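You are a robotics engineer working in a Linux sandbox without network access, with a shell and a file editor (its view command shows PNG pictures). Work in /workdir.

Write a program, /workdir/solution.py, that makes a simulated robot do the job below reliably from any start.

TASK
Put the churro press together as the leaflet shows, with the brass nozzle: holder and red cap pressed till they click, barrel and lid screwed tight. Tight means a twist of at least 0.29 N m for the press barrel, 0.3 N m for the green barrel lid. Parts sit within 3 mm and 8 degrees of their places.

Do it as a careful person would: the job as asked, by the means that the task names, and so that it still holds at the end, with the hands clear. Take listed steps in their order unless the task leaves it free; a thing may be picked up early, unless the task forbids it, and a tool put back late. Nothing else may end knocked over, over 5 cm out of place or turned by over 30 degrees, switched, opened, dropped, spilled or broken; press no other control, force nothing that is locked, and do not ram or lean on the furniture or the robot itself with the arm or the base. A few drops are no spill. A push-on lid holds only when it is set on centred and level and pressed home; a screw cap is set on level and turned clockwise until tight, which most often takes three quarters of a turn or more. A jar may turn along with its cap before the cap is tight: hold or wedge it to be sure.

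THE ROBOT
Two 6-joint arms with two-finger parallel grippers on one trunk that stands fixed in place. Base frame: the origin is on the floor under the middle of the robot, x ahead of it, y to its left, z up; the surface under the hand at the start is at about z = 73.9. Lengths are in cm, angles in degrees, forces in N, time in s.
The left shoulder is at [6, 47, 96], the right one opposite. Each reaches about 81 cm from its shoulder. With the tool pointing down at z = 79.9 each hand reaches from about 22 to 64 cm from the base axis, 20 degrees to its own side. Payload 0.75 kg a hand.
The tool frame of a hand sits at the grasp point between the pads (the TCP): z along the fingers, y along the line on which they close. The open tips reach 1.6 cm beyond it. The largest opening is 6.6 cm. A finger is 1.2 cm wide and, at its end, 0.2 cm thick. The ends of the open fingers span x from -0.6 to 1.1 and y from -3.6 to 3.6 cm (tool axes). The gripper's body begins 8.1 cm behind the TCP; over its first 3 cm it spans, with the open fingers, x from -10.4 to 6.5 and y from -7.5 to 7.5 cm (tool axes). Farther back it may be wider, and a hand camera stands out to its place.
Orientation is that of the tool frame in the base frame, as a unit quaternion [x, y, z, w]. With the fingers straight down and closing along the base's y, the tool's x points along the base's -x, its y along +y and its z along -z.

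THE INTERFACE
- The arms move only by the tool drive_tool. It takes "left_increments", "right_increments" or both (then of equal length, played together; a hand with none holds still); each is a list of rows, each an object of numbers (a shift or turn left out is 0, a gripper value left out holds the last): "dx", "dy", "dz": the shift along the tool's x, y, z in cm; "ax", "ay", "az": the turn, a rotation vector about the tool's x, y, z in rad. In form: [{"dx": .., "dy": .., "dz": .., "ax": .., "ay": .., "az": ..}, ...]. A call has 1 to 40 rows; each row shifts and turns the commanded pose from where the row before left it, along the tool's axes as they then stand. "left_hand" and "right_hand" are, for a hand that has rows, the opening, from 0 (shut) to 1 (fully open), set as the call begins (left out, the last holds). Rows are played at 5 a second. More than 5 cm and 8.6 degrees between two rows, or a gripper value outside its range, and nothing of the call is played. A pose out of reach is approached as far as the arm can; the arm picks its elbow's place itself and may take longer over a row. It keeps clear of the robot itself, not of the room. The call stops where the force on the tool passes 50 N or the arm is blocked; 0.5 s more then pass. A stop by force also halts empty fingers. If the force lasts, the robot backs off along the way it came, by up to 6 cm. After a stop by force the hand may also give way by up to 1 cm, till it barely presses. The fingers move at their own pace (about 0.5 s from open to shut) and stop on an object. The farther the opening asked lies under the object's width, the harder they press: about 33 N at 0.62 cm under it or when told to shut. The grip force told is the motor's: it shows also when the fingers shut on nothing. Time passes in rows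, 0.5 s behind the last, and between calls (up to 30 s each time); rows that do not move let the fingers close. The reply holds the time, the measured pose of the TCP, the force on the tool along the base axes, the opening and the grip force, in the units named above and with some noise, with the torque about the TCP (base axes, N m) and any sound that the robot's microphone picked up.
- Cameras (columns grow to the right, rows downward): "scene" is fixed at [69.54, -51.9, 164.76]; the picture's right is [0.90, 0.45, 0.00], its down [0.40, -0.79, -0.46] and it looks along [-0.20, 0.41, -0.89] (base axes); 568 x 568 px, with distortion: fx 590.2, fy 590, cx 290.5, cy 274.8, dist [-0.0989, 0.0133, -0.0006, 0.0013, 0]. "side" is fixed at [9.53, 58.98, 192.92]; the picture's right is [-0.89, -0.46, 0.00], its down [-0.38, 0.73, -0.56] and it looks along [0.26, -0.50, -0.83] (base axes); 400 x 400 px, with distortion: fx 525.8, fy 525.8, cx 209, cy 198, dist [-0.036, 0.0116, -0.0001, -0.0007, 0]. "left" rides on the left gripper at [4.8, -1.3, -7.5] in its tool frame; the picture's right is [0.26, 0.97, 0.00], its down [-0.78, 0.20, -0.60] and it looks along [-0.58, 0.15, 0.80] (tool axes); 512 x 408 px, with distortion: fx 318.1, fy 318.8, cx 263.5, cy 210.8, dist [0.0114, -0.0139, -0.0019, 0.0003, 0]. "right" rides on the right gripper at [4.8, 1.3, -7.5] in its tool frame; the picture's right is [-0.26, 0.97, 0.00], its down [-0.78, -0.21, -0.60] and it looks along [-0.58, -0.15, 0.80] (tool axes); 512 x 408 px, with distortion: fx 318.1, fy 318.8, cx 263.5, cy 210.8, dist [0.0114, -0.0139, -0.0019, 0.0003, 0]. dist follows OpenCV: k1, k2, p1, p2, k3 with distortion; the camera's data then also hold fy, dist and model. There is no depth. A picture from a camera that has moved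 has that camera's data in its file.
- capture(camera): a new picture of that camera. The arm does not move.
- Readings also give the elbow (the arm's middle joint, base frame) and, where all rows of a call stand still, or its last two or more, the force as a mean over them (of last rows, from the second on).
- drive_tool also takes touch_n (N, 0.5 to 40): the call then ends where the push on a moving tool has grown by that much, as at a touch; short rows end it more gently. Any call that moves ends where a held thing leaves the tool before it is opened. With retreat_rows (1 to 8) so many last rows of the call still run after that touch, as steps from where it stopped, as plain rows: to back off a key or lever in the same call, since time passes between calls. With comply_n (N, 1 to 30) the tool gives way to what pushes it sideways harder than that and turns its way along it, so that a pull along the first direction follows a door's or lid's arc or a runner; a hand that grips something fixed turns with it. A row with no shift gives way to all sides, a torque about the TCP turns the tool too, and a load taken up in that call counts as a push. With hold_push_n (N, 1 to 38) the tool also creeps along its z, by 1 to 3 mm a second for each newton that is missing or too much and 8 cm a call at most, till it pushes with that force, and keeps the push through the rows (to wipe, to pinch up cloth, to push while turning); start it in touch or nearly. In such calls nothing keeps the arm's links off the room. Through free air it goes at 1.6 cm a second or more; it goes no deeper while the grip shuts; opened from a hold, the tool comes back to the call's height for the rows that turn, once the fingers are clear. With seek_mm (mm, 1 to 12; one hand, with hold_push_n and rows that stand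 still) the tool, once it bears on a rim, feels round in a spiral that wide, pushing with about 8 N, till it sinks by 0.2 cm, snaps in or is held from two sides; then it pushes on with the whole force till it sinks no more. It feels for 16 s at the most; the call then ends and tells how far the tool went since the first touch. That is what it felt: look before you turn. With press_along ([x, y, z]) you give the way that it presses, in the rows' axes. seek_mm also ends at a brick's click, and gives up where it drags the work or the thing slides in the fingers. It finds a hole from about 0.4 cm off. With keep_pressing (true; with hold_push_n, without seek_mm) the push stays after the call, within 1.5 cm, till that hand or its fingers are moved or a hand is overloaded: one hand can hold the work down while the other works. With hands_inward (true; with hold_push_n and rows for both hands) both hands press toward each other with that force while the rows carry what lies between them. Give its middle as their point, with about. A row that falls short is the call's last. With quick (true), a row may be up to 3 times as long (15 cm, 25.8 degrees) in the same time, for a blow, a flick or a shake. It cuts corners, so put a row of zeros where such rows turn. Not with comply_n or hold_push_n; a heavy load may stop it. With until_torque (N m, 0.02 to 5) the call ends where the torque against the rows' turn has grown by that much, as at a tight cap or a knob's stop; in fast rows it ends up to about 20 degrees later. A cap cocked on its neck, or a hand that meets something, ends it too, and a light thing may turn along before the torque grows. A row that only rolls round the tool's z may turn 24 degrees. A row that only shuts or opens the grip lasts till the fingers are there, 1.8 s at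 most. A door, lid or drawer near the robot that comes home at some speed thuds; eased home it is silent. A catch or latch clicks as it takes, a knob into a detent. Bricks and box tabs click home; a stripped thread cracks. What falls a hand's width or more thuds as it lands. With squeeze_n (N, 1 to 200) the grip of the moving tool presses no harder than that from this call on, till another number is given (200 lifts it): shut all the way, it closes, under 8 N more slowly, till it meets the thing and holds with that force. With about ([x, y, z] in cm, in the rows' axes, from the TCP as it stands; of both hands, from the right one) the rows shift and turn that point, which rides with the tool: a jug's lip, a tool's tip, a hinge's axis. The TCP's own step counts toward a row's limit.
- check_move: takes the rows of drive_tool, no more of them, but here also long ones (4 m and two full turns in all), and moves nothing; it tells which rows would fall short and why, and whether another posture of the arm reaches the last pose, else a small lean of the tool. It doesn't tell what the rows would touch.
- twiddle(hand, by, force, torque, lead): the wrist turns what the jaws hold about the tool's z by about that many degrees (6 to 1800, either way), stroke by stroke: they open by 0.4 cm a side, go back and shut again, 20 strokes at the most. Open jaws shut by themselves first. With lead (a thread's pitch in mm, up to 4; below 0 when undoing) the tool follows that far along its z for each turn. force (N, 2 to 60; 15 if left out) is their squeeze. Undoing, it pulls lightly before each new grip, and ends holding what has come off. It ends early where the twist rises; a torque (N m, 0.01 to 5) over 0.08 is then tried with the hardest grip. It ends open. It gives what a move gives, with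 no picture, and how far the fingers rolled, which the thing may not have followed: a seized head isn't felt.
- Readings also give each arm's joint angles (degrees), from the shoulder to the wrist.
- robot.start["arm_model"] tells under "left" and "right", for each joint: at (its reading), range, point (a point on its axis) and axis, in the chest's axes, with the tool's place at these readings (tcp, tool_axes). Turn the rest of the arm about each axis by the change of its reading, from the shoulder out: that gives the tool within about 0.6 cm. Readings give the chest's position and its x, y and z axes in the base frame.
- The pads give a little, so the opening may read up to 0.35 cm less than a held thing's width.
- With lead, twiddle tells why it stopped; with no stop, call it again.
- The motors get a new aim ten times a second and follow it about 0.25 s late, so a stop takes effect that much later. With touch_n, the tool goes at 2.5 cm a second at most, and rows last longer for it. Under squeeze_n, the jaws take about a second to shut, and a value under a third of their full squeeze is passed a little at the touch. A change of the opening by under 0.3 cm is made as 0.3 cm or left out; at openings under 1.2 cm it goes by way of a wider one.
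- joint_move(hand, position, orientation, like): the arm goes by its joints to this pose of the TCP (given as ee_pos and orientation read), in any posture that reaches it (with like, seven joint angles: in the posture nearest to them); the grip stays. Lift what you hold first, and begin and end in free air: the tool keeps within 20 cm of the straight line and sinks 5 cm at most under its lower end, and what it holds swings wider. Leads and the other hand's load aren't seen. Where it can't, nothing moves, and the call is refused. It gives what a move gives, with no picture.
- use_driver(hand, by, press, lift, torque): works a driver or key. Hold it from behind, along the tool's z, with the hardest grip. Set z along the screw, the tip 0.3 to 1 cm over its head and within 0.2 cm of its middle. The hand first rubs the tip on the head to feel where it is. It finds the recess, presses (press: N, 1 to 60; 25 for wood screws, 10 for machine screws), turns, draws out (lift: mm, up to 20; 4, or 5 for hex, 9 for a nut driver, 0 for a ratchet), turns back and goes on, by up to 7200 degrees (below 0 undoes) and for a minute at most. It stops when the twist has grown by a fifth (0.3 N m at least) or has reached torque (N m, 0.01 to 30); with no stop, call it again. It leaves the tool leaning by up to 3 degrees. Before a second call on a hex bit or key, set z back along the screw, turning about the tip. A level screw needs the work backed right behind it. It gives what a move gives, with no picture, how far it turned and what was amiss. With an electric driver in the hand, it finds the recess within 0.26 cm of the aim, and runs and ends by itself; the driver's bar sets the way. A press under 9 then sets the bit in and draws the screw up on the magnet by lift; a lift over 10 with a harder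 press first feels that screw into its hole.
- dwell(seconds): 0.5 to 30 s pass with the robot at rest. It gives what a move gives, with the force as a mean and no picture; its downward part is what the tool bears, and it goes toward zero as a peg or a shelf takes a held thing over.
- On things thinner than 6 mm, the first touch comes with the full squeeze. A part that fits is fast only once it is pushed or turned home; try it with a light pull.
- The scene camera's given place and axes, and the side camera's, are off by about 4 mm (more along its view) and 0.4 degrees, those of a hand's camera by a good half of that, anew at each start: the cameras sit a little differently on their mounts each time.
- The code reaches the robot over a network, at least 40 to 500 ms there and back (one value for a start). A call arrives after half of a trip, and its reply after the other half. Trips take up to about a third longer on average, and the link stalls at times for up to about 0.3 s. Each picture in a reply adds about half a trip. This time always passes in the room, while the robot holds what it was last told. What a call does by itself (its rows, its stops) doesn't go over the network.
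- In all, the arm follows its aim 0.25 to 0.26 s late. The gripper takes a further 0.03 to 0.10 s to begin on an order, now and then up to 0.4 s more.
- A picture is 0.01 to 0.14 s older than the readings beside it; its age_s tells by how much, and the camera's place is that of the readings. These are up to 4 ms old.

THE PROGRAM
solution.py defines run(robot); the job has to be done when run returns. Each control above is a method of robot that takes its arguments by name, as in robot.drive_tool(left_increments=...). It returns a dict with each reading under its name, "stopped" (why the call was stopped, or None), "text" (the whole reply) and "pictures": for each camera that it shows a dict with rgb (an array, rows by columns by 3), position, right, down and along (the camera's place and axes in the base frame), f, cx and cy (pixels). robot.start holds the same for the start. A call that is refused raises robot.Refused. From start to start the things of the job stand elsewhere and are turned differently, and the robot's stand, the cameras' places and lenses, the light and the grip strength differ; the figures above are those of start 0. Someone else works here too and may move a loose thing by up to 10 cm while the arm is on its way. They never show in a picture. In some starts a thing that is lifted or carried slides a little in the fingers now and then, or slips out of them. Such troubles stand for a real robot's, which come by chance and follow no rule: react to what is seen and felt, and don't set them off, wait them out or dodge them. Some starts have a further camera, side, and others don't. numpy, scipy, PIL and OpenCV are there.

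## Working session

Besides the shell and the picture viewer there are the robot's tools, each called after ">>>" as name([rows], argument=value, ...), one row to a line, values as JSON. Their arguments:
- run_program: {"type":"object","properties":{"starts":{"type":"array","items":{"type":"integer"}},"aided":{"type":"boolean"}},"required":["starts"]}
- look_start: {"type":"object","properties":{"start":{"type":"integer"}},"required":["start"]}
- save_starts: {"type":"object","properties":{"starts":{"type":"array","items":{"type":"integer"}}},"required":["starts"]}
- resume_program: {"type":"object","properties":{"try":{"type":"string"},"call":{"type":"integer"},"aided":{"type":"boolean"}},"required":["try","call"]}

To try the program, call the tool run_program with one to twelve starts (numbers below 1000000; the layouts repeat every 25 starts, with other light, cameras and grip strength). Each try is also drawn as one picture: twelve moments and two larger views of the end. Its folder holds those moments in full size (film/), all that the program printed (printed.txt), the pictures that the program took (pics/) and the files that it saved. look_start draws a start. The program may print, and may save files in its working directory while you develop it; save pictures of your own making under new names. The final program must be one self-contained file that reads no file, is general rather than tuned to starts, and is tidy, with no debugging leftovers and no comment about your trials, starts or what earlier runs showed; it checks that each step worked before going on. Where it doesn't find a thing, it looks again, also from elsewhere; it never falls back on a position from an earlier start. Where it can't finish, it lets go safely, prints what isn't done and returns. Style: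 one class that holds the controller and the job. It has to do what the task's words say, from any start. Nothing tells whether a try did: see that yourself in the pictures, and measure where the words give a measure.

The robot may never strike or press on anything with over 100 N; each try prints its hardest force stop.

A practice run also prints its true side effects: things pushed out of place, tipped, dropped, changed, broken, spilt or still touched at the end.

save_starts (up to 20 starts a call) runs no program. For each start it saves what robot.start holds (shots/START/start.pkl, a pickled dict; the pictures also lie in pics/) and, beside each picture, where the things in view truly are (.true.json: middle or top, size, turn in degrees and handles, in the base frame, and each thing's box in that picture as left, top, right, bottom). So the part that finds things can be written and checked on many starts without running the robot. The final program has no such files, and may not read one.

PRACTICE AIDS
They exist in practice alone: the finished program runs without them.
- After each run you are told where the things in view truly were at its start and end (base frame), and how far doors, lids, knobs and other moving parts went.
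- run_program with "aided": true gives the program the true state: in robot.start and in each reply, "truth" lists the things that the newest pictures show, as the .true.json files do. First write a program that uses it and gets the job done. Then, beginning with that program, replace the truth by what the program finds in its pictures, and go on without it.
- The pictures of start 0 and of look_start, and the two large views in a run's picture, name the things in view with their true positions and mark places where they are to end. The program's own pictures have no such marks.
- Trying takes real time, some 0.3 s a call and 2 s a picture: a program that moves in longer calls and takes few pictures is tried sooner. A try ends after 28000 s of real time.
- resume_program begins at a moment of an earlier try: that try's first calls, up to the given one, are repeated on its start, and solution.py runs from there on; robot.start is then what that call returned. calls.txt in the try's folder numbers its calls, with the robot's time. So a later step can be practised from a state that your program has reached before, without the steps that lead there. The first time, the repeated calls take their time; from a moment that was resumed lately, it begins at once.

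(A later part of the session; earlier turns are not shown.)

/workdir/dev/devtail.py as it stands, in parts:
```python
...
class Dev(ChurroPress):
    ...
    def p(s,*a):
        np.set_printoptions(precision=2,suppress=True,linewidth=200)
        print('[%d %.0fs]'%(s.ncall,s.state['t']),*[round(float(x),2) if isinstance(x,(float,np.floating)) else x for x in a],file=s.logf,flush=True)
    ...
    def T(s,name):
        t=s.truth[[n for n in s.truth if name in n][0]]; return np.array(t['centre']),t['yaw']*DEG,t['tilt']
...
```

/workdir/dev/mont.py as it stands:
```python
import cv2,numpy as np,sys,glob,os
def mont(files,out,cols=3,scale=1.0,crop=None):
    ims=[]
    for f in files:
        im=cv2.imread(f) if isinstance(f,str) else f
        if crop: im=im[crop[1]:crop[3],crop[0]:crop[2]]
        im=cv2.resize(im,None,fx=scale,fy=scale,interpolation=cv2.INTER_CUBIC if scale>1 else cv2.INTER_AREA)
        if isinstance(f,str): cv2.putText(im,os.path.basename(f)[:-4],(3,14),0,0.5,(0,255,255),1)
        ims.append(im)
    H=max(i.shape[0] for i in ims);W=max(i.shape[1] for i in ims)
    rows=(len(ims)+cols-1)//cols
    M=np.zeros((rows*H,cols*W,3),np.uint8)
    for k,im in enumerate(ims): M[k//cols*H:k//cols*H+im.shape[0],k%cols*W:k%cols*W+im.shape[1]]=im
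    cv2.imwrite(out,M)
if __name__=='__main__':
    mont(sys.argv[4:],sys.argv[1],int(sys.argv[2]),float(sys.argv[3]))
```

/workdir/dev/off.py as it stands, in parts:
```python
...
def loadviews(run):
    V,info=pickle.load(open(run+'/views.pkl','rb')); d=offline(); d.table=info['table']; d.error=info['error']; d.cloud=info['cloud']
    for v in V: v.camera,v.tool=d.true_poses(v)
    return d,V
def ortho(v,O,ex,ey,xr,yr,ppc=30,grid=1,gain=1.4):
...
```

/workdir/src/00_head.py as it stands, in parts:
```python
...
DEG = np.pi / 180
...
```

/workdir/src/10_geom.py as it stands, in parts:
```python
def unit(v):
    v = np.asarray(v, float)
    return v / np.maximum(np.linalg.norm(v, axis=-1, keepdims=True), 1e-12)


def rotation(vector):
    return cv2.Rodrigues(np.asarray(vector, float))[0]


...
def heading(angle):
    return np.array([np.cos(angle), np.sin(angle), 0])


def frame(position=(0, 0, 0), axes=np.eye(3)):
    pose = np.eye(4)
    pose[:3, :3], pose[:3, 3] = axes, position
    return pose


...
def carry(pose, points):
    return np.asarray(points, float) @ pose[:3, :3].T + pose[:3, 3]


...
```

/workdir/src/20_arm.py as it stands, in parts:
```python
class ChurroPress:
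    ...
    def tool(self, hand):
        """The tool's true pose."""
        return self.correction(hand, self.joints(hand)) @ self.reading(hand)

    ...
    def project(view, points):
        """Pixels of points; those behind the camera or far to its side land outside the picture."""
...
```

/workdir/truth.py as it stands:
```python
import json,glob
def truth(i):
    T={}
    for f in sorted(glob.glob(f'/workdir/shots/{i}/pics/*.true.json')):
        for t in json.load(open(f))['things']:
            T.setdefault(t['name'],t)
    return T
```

View /workdir/pics/m1.png

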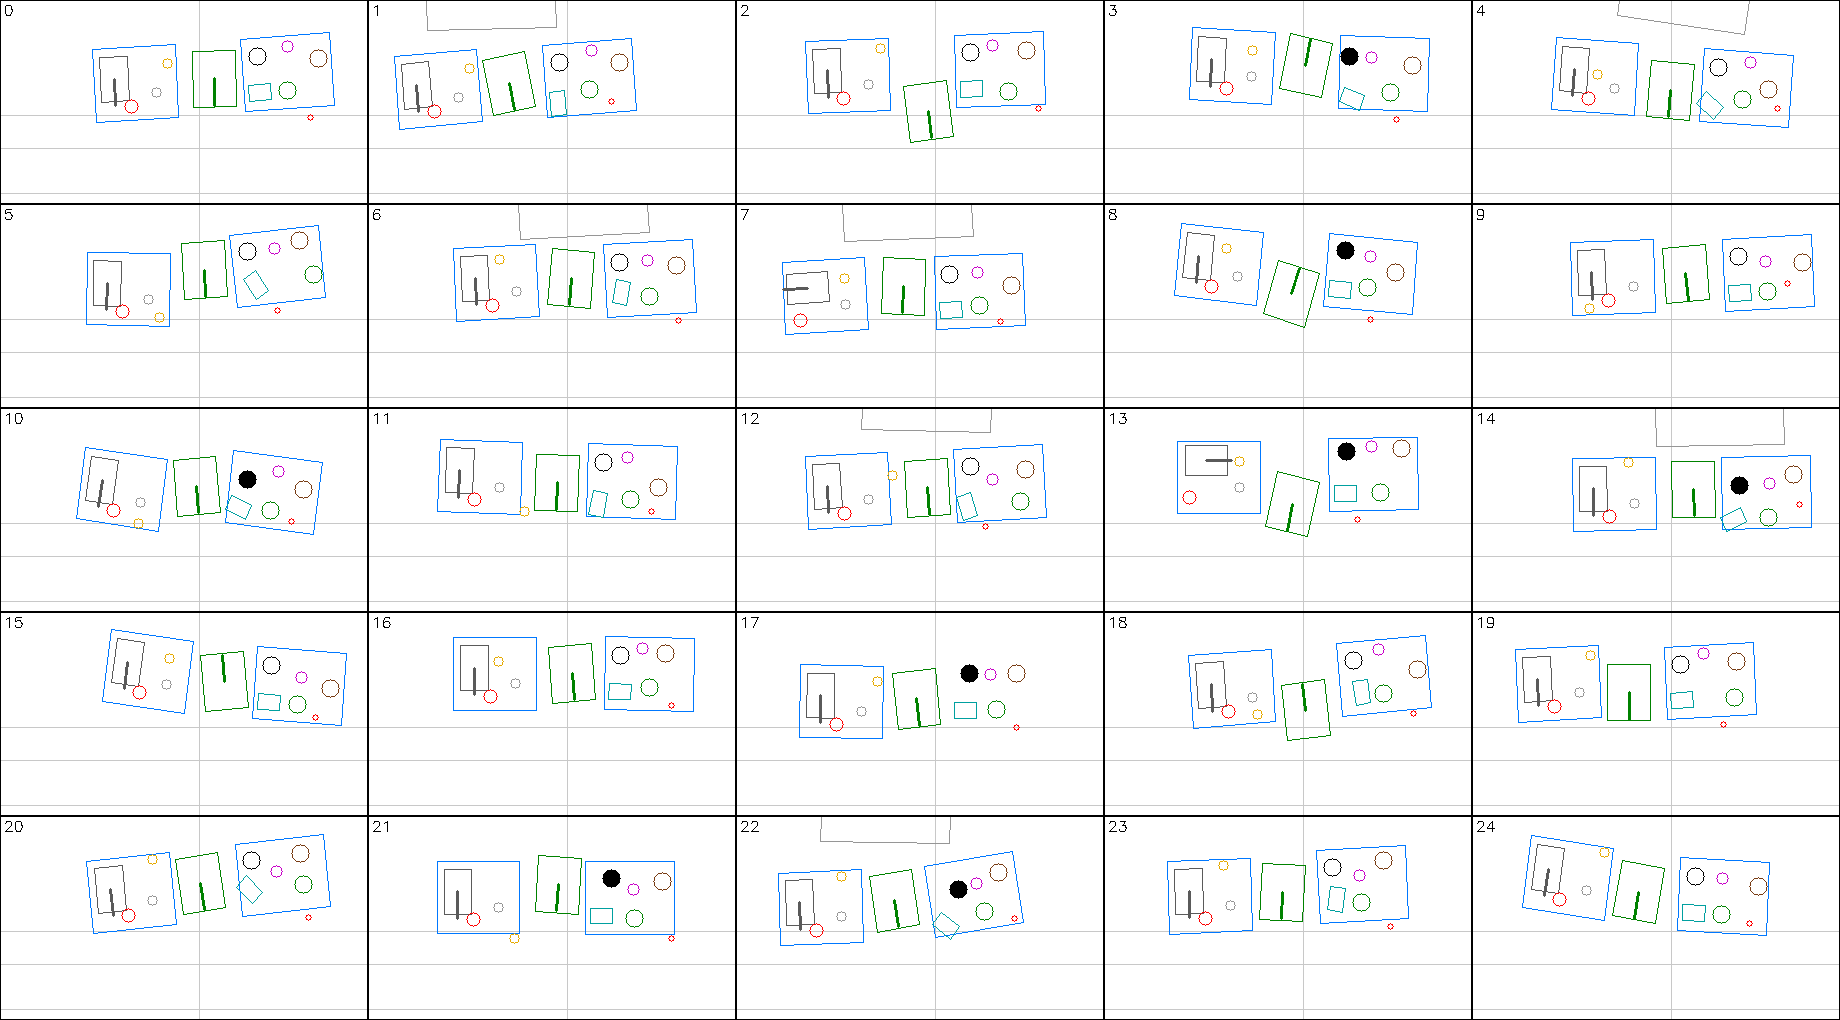

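View /workdir/runs/011_start0/film.png

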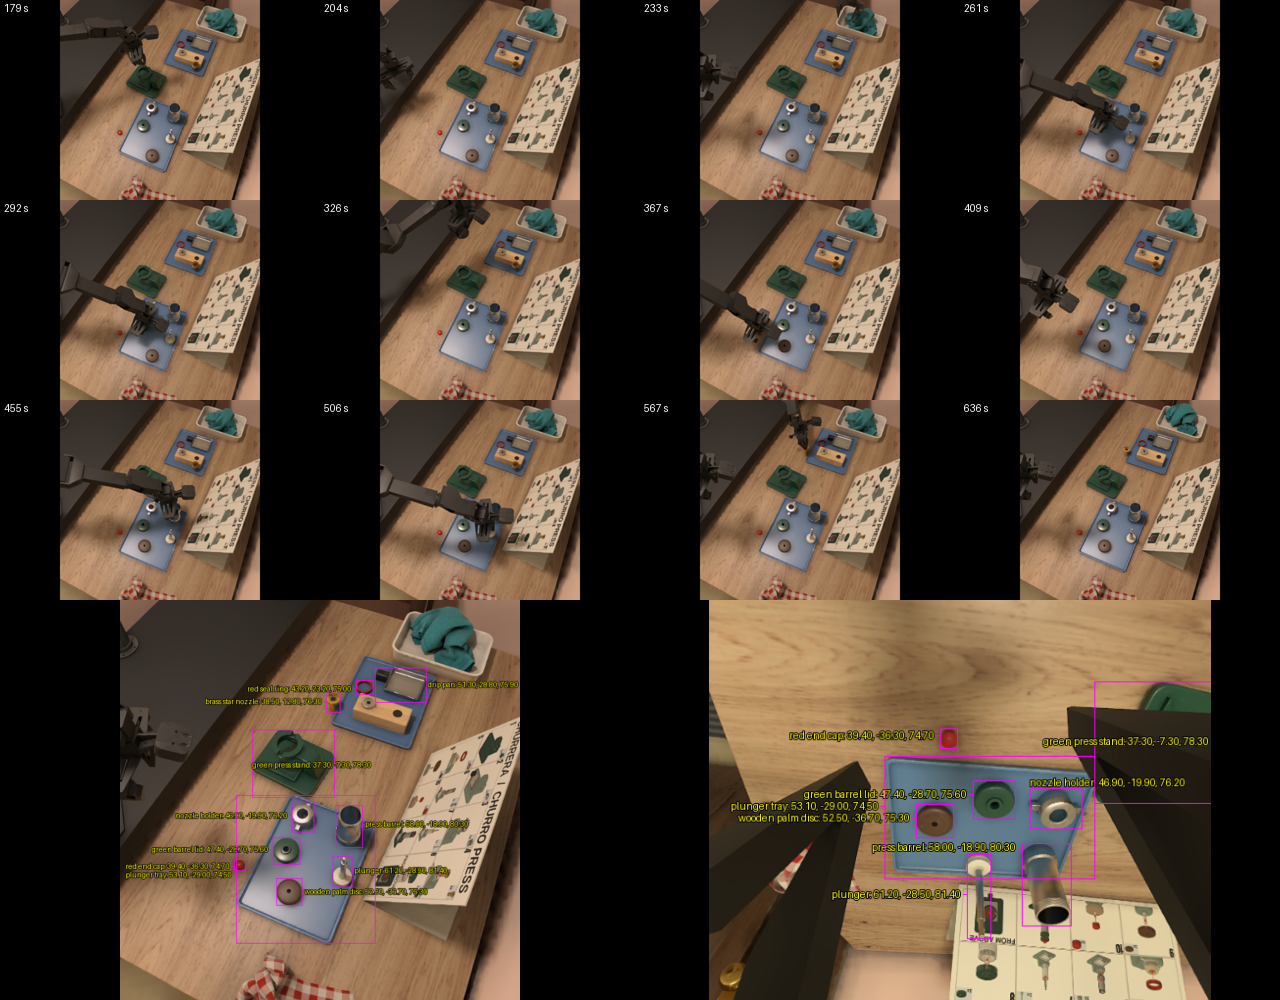

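```bash
cd /workdir; cat > /tmp/a.py <<'EOF'
exec(open('/workdir/dev/off.py').read())
d,V=loadviews('runs/010_start0')
S=[v for v in V if v.tag=='stand']; t=d.table; print(t,[v.truth['green press stand'] for v in S][0])
a=(-92+90)*DEG; ex,ey=heading(a),heading(a+np.pi/2); C=np.array([37.0,-7.3,t])
ims=[ortho(S[2],C+8.7*Z,ex,ey,(-6,8),(-5.5,5.5),45,1,2.2),ortho(S[3],C+8.7*Z,ex,ey,(-6,8),(-5.5,5.5),45,1,2.2),ortho(S[1],C+8.7*Z,ex,ey,(-6,8),(-5.5,5.5),45,1,2.2),
 ortho(S[0],C-1.8*ey,ex,Z,(-6,8),(-1,10),45,1,2.2),ortho(S[4],C+1.8*ey,ex,Z,(-6,8),(-1,10),45,1,2.2),ortho(S[4],C+4.7*ey,ex,Z,(-9,5),(-1,10),45,1,2.2)]
mont(ims,'pics/m1.png',3)
EOF
python3 /tmp/a.py; python3 - <<'EOF'
import sys; sys.path.insert(0,'/workdir')
from truth import truth
for i in range(40):
    x=[(n,t['tilt']) for n,t in truth(i).items() if t.get('tilt',0)>2 and 'napkin' not in n and 'barrel'!=n[-6:] and 'leaf' not in n]
    if x: print(i,x)
EOF
```

```text
73.93999999999942 {'name': 'green press stand', 'centre': [37.3, -7.3, 78.3], 'size': [14.0, 17.0, 8.7], 'yaw': -92.0, 'tilt': 0, 'foot_top_z': [73.9, 82.6]}
0 [('brass star nozzle', 6)]
1 [('brass star nozzle', 6)]
2 [('brass star nozzle', 6)]
8 [('brass star nozzle', 5)]
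14 [('brass star nozzle', 5)]
19 [('brass star nozzle', 5)]
20 [('brass star nozzle', 6)]
22 [('brass star nozzle', 6)]
24 [('brass star nozzle', 5)]
25 [('brass star nozzle', 6)]
26 [('brass star nozzle', 6)]
27 [('brass star nozzle', 6)]
33 [('brass star nozzle', 5)]
39 [('brass star nozzle', 5)]
```

View /workdir/pics/m1.png

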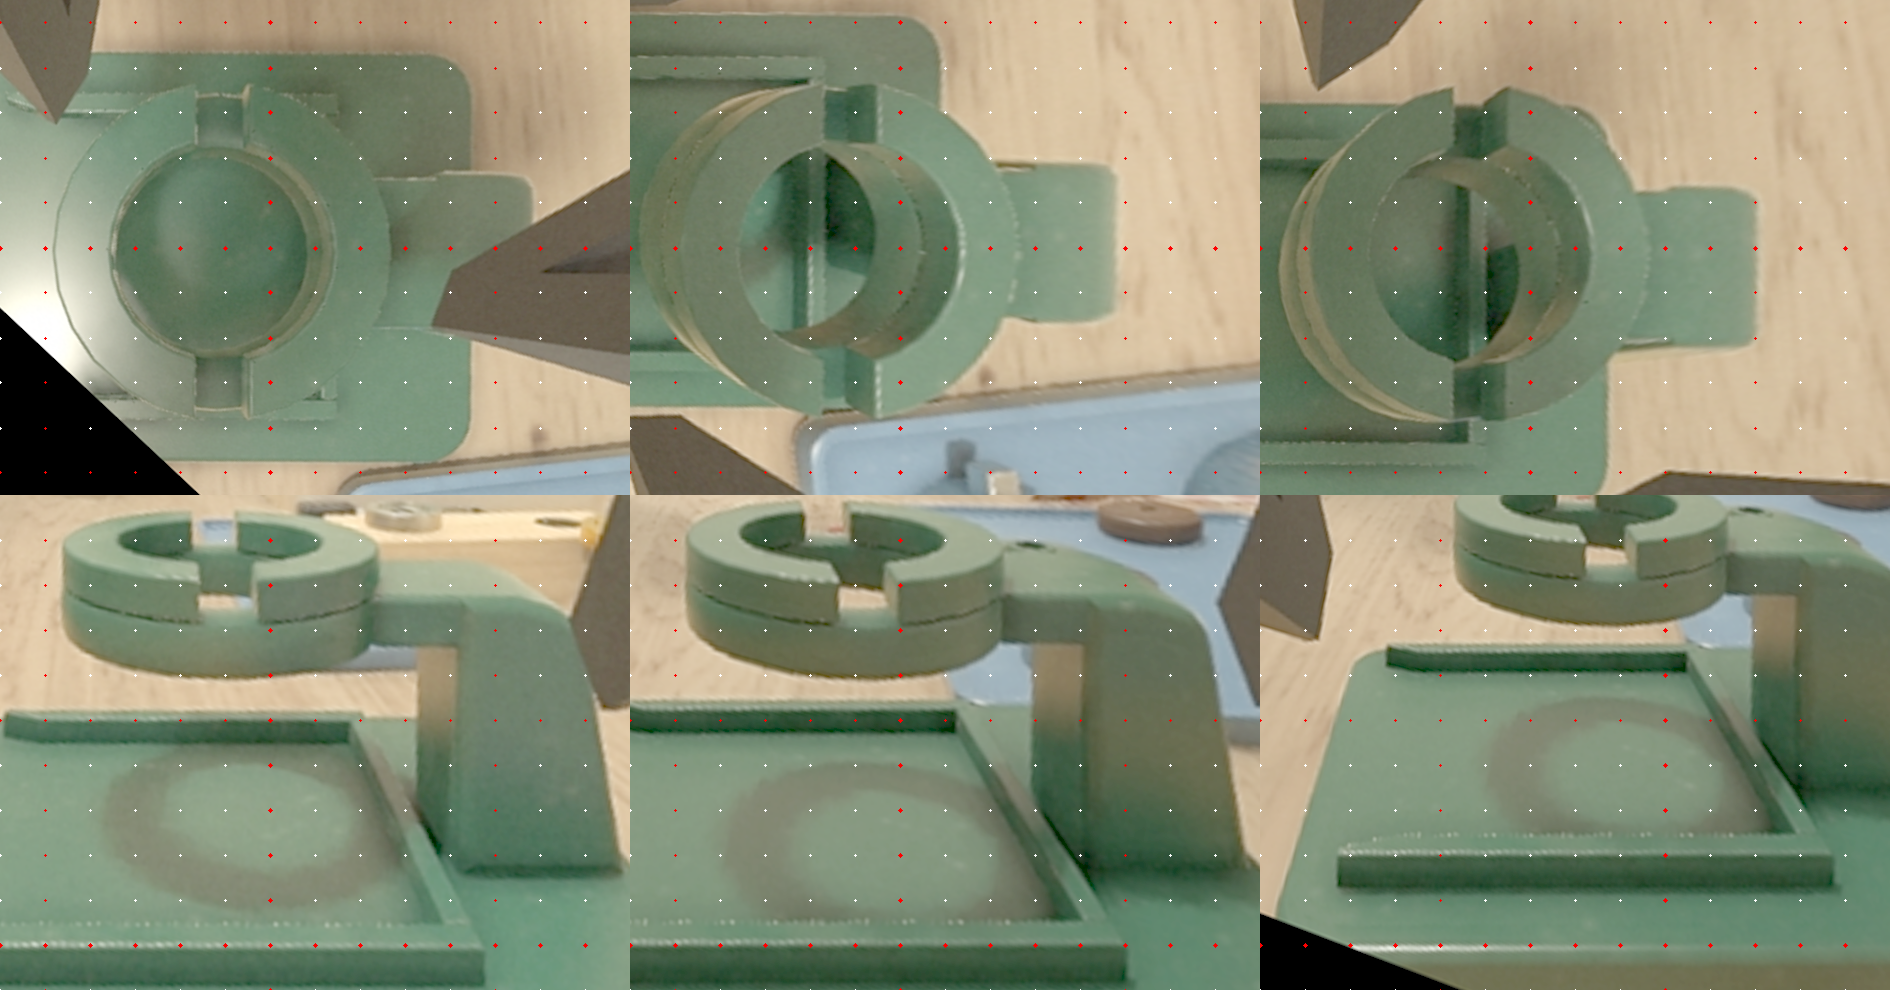

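```bash
cd /workdir; cat > /tmp/a.py <<'EOF'
exec(open('/workdir/dev/off.py').read())
d,V=loadviews('runs/010_start0'); d1,V1=loadviews('runs/011_start0')
t=d.table
P=[v for v in V if v.tag=='pan']; T=P[0].truth['drip pan']; print(T)
a=(T['yaw']+90)*DEG; ex,ey=heading(a),heading(a+np.pi/2); C=np.array(T['centre'])*[1,1,0]+(t+.6)*Z
ims=[ortho(P[0],C+1.6*Z,ex,ey,(-8,8),(-5.5,5.5),38,1,2.2),ortho(P[1],C+1.1*ey,ex,Z,(-8,8),(-3,8),38,1,2.2),ortho(P[2],C-6.8*ex,-ey,Z,(-8,8),(-3,8),38,1,2.2)]
# fingers: side view in tool frame
for n in('end cap',):
    h=[v for v in V1 if v.tag==n+' held'][0]; s=[v for v in V1 if v.tag==n+' side'][0]; R=h.tool[:3,:3]; print(h.opening)
    ims.append(ortho(s,h.tool[:3,3]+R[:,1]*(h.opening/2+.8),R[:,0],-R[:,2],(-8,8),(-2,9),38,1,2.5))
    ims.append(ortho(h,h.tool[:3,3]+R[:,0]*1.0,R[:,1],-R[:,2],(-8,8),(-2,9),38,1,2.5))
v=P[0];R=v.tool[:3,:3]
ims.append(ortho(v,v.tool[:3,3]+R[:,0]*1.0,R[:,1],-R[:,2],(-8,8),(-2,9),38,1,2.5))
mont(ims,'pics/m1.png',3)
EOF
python3 /tmp/a.py
```

```text
{'name': 'drip pan', 'centre': [51.0, 27.7, 75.9], 'size': [9.0, 13.6, 2.8], 'yaw': -87.0, 'tilt': 0, 'foot_top_z': [74.5, 77.3]}
2.07
```

View /workdir/pics/m1.png

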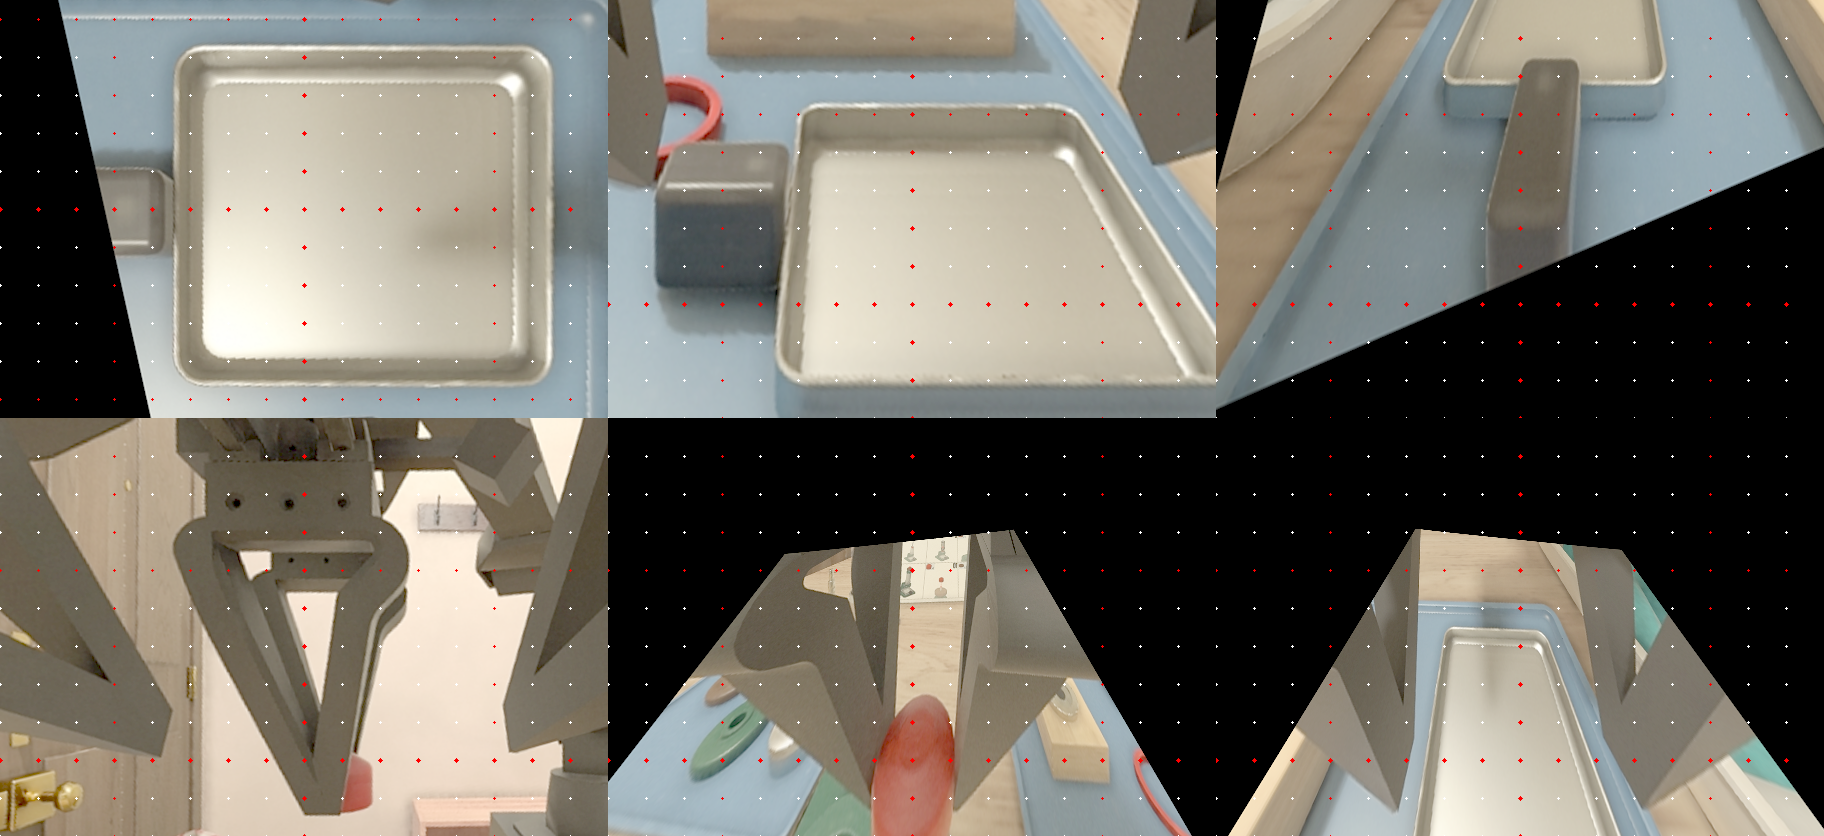

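```bash
cd /workdir; cat > src/12_shapes.py <<'EOF'


# ---------------------------------------------------------------------- shapes

def solid(profile, hidden=(), centre=(0, 0), half=(0, 0)):
    """A profile of (radius, height) points, counter-clockwise, swept round a rectangle or, by default, an axis.

    The hidden points close the profile, but aren't looked for in pictures. The solid holds a raster of the
    distance to its surface, and pieces of edge: their places, directions, two faces' normals, and sharpness.
    """
    outline = np.array(list(profile) + list(hidden), float)
    low, high = np.array([0, outline[:, 1].min()]) - 1, outline.max(0) + 1
    filled = np.zeros(np.ceil((high - low) / 0.02).astype(int)[::-1], np.uint8)
    mirrored = np.where((outline == 0) & [True, False], -1, outline)
    cv2.fillPoly(filled, [np.round((mirrored - low) / 0.02).astype(np.int32)], 1)
    raster = 0.02 * (cv2.distanceTransform(1 - filled, cv2.DIST_L2, 5) - cv2.distanceTransform(filled, cv2.DIST_L2, 5))

    pitch = max(0.22, 0.03 * np.hypot(*half))
    steps = int(np.ceil(outline[:, 0].max() * np.pi / 2 / pitch))
    sides = unit(np.roll(outline, -1, 0) - outline) @ [[0, -1], [1, 0]]
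    rows = []

    def piece(base, angle, point, direction, one, two):
        place = np.r_[centre + base, point[1]] + point[0] * heading(angle)
        rows.append(np.r_[place, direction, one, two, one @ two < 0.85])

    def normal(side, angle):
        return sides[side, 0] * heading(angle) + sides[side, 1] * Z

    corners = np.array([(1, 1), (-1, 1), (-1, -1), (1, -1)]) * half
    for quarter, i in itertools.product(range(4), range(len(profile))):
        start, corner, before = quarter * np.pi / 2, corners[quarter], corners[quarter - 1]
        straight, bent = int(np.linalg.norm(corner - before) / pitch), round(outline[i, 0] * np.pi / 2 / pitch)
        stations = [(before + (corner - before) * (k + 0.5) / straight, start) for k in range(straight)]
        stations += [(corner, start + np.pi / 2 * (k + 0.5) / bent) for k in range(bent)]
        for base, angle in stations if outline[i, 0] > 0 else ():
            piece(base, angle, outline[i], heading(angle + np.pi / 2), normal(i - 1, angle), normal(i, angle))
        if i + 1 < len(profile) and sides[i, 0] > 0.3:
            run, facet = outline[i + 1] - outline[i], np.pi / 2 / steps
            count = round(np.linalg.norm(run) / pitch)
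            for k, j in itertools.product(range(steps), range(count)):
                angle = start + (k + 0.5) * facet
                piece(corner, angle, outline[i] + run * (j + 0.5) / count, unit(run[0] * heading(angle) + run[1] * Z),
                      normal(i, angle - facet / 2), normal(i, angle + facet / 2))
    return SimpleNamespace(centre=np.array(centre, float), half=np.array(half, float), low=low, high=high,
                           raster=raster, edges=np.array(rows).reshape(-1, 13))


def box(x, y, z, seen=True):
    """A box between the given bounds."""
    upper, lower = [(0.1, z[0]), (0.1, z[1])], [(0, z[1]), (0, z[0])]
    return solid(*((upper, lower) if seen else ((), upper + lower)), centre=(np.mean(x), np.mean(y)),
                 half=(np.ptp(x) / 2 - 0.1, np.ptp(y) / 2 - 0.1))


def distance_to(solids, points):
    """The signed distance of points from the solids, in their frame."""
    distance = np.full(points.shape[:-1], np.inf)
    for s in solids:
        flat = np.maximum(np.abs(points[..., :2] - s.centre) - s.half, 0)
        radius, height = np.hypot(flat[..., 0], flat[..., 1]), points[..., 2]
        r, z = np.minimum(radius, s.high[0] - 0.04), np.clip(height, s.low[1], s.high[1] - 0.04)
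        near = s.raster[((z - s.low[1]) / 0.02 + 0.5).astype(int), ((r - s.low[0]) / 0.02 + 0.5).astype(int)]
        beyond = np.hypot(radius - r, height - z)
        distance = np.minimum(distance, near + np.where(beyond > 0, np.hypot(beyond + 0.7, 0.7) - 0.99, 0))
    return distance


def shape(*solids, **facts):
    edges = np.vstack([s.edges[distance_to([o for o in solids if o is not s], s.edges[:, :3]) > -0.05] for s in solids])
    return SimpleNamespace(solids=solids, edges=edges, **facts)
EOF
cat > src/14_parts.py <<'EOF'


def press_parts():
    """The things of the job. Each frame lies in the thing's underside, the stand's on the axis of its ring."""
    return dict(
        stand=shape(
            solid([(1.5, 0), (1.5, 1.35), (1.3, 1.6)], [(0, 1.6), (0, 0)], (1, 0), (7, 5.5)),
            solid([(3.7, 6.6), (3.7, 7.8), (3.7, 8.7), (2.48, 8.7), (2.48, 6.6)]),
            box((-6.2, 5.0), (4.7, 5.1), (1.5, 2.35)), box((-6.2, 5.0), (-5.1, -4.7), (1.5, 2.35)),
            box((4.6, 5.0), (-5.1, 5.1), (1.5, 2.35)),
            box((5.2, 8.3), (-1.8, 1.8), (1.5, 7.8), seen=False), box((3.3, 6), (-1.6, 1.6), (6.6, 7.8), seen=False)),
        pan=shape(
            solid([(0.8, 0), (0.8, 1.5), (0.6, 1.5)], [(0.6, 0.2), (0, 0.2), (0, 0)], (0, 0), (4.2, 3.7)),
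            box((-8.6, -5.1), (-1, 1), (0.2, 2.8))),
        holder=shape(
            solid([(2.4, 0), (2.4, 3.4), (1.35, 3.4), (1.2, 3.25)], [(1.2, 0)]),
            box((-0.5, 0.5), (2.3, 3.6), (0.9, 1.7)), box((-0.5, 0.5), (-3.6, -2.3), (0.9, 1.7))),
        nozzle=shape(
            solid([(0.8, 0), (1.1, 1), (1.1, 3.85), (1.8, 3.85), (1.8, 4.7), (1.2, 4.7)], [(1.2, 4.3), (0, 4.3), (0, 0)])),
        seal=shape(solid([(2.35, 0), (2.35, 0.9), (1.9, 0.9), (1.9, 0)])),
        barrel=shape(
            solid([(2.5, 0), (2.83, 0), (2.83, 2.3), (2.45, 2.7), (2.45, 11.5), (2.15, 11.5)], [(2.15, 2.3), (2.5, 2.3)])),
        plunger=shape(
            solid([(2.05, 0), (2.05, 1.3), (0.9, 1.3), (0.6, 1.8), (0.6, 11.3), (0.4, 11.3), (0.4, 13.7)], [(0, 13.7), (0, 0)])),
        lid=shape(
            solid([(2.5, 0), (2.87, 0), (2.87, 1.4), (2.6, 1.7), (1.1, 1.7), (1.1, 2.1), (0.67, 2.1)], [(0.67, 1.3), (2.5, 1.3)])),
        disc=shape(solid([(2.55, 0), (2.8, 0.3), (2.8, 1.2), (2.4, 1.55), (0.45, 1.6)], [(0.45, 0)])),
        cap=shape(solid([(1.1, 0), (1.1, 1.0), (0.9, 1.4), (0.5, 1.6)], [(0, 1.6), (0, 1), (0.4, 1), (0.4, 0)])))


def finger_corners(opening, thickness=3.0):
    """The corners of the two fingers' hulls in the tool's frame."""
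    corners = np.array([(x, y, 1.6) for x in (-0.1, 1.1) for y in (0, 0.25)]
                       + [(x, y, -5.3) for x in (-3.4, 2.7) for y in (0, thickness)]) + opening / 2 * Y
    return corners, corners * [1, -1, 1]
EOF
cat > /tmp/a.py <<'EOF'
exec(open('/workdir/dev/off.py').read())
import time; t0=time.time(); P=press_parts(); print(time.time()-t0,{n:len(p.edges) for n,p in P.items()})
d,V=loadviews('runs/011_start0')
ims=[]
def dr(v,tool,op):
    im=np.clip(255*(v.rgb[...,::-1]/255.)**.5,0,255).astype(np.uint8).copy()
    for T,col in((2,(0,255,0)),(3,(0,0,255))):
        for c in finger_corners(op,T):
            cv2.polylines(im,[cv2.convexHull(d.project(v,carry(tool,c)).astype(np.int32))],1,col,1)
    return im
for tag in('lid above','lid held','end cap held','brass above','brass held'):
    v=[v for v in V if v.tag==tag][0]; ims.append(dr(v,v.tool,v.opening))
h=[v for v in V if v.tag=='lid held'][0]; v=[v for v in V if v.tag=='lid under'][0]
ims.append(dr(v,frame(h.tool[:3,3],rotation(X*60*DEG)@h.tool[:3,:3]),h.opening))
mont(ims,'pics/m1.png',3,1.2)
EOF
python3 /tmp/a.py
```

```text
0.5519857406616211 {'stand': 2586, 'pan': 806, 'holder': 1368, 'nozzle': 1372, 'seal': 520, 'barrel': 4880, 'plunger': 3980, 'lid': 1232, 'disc': 952, 'cap': 392}
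```

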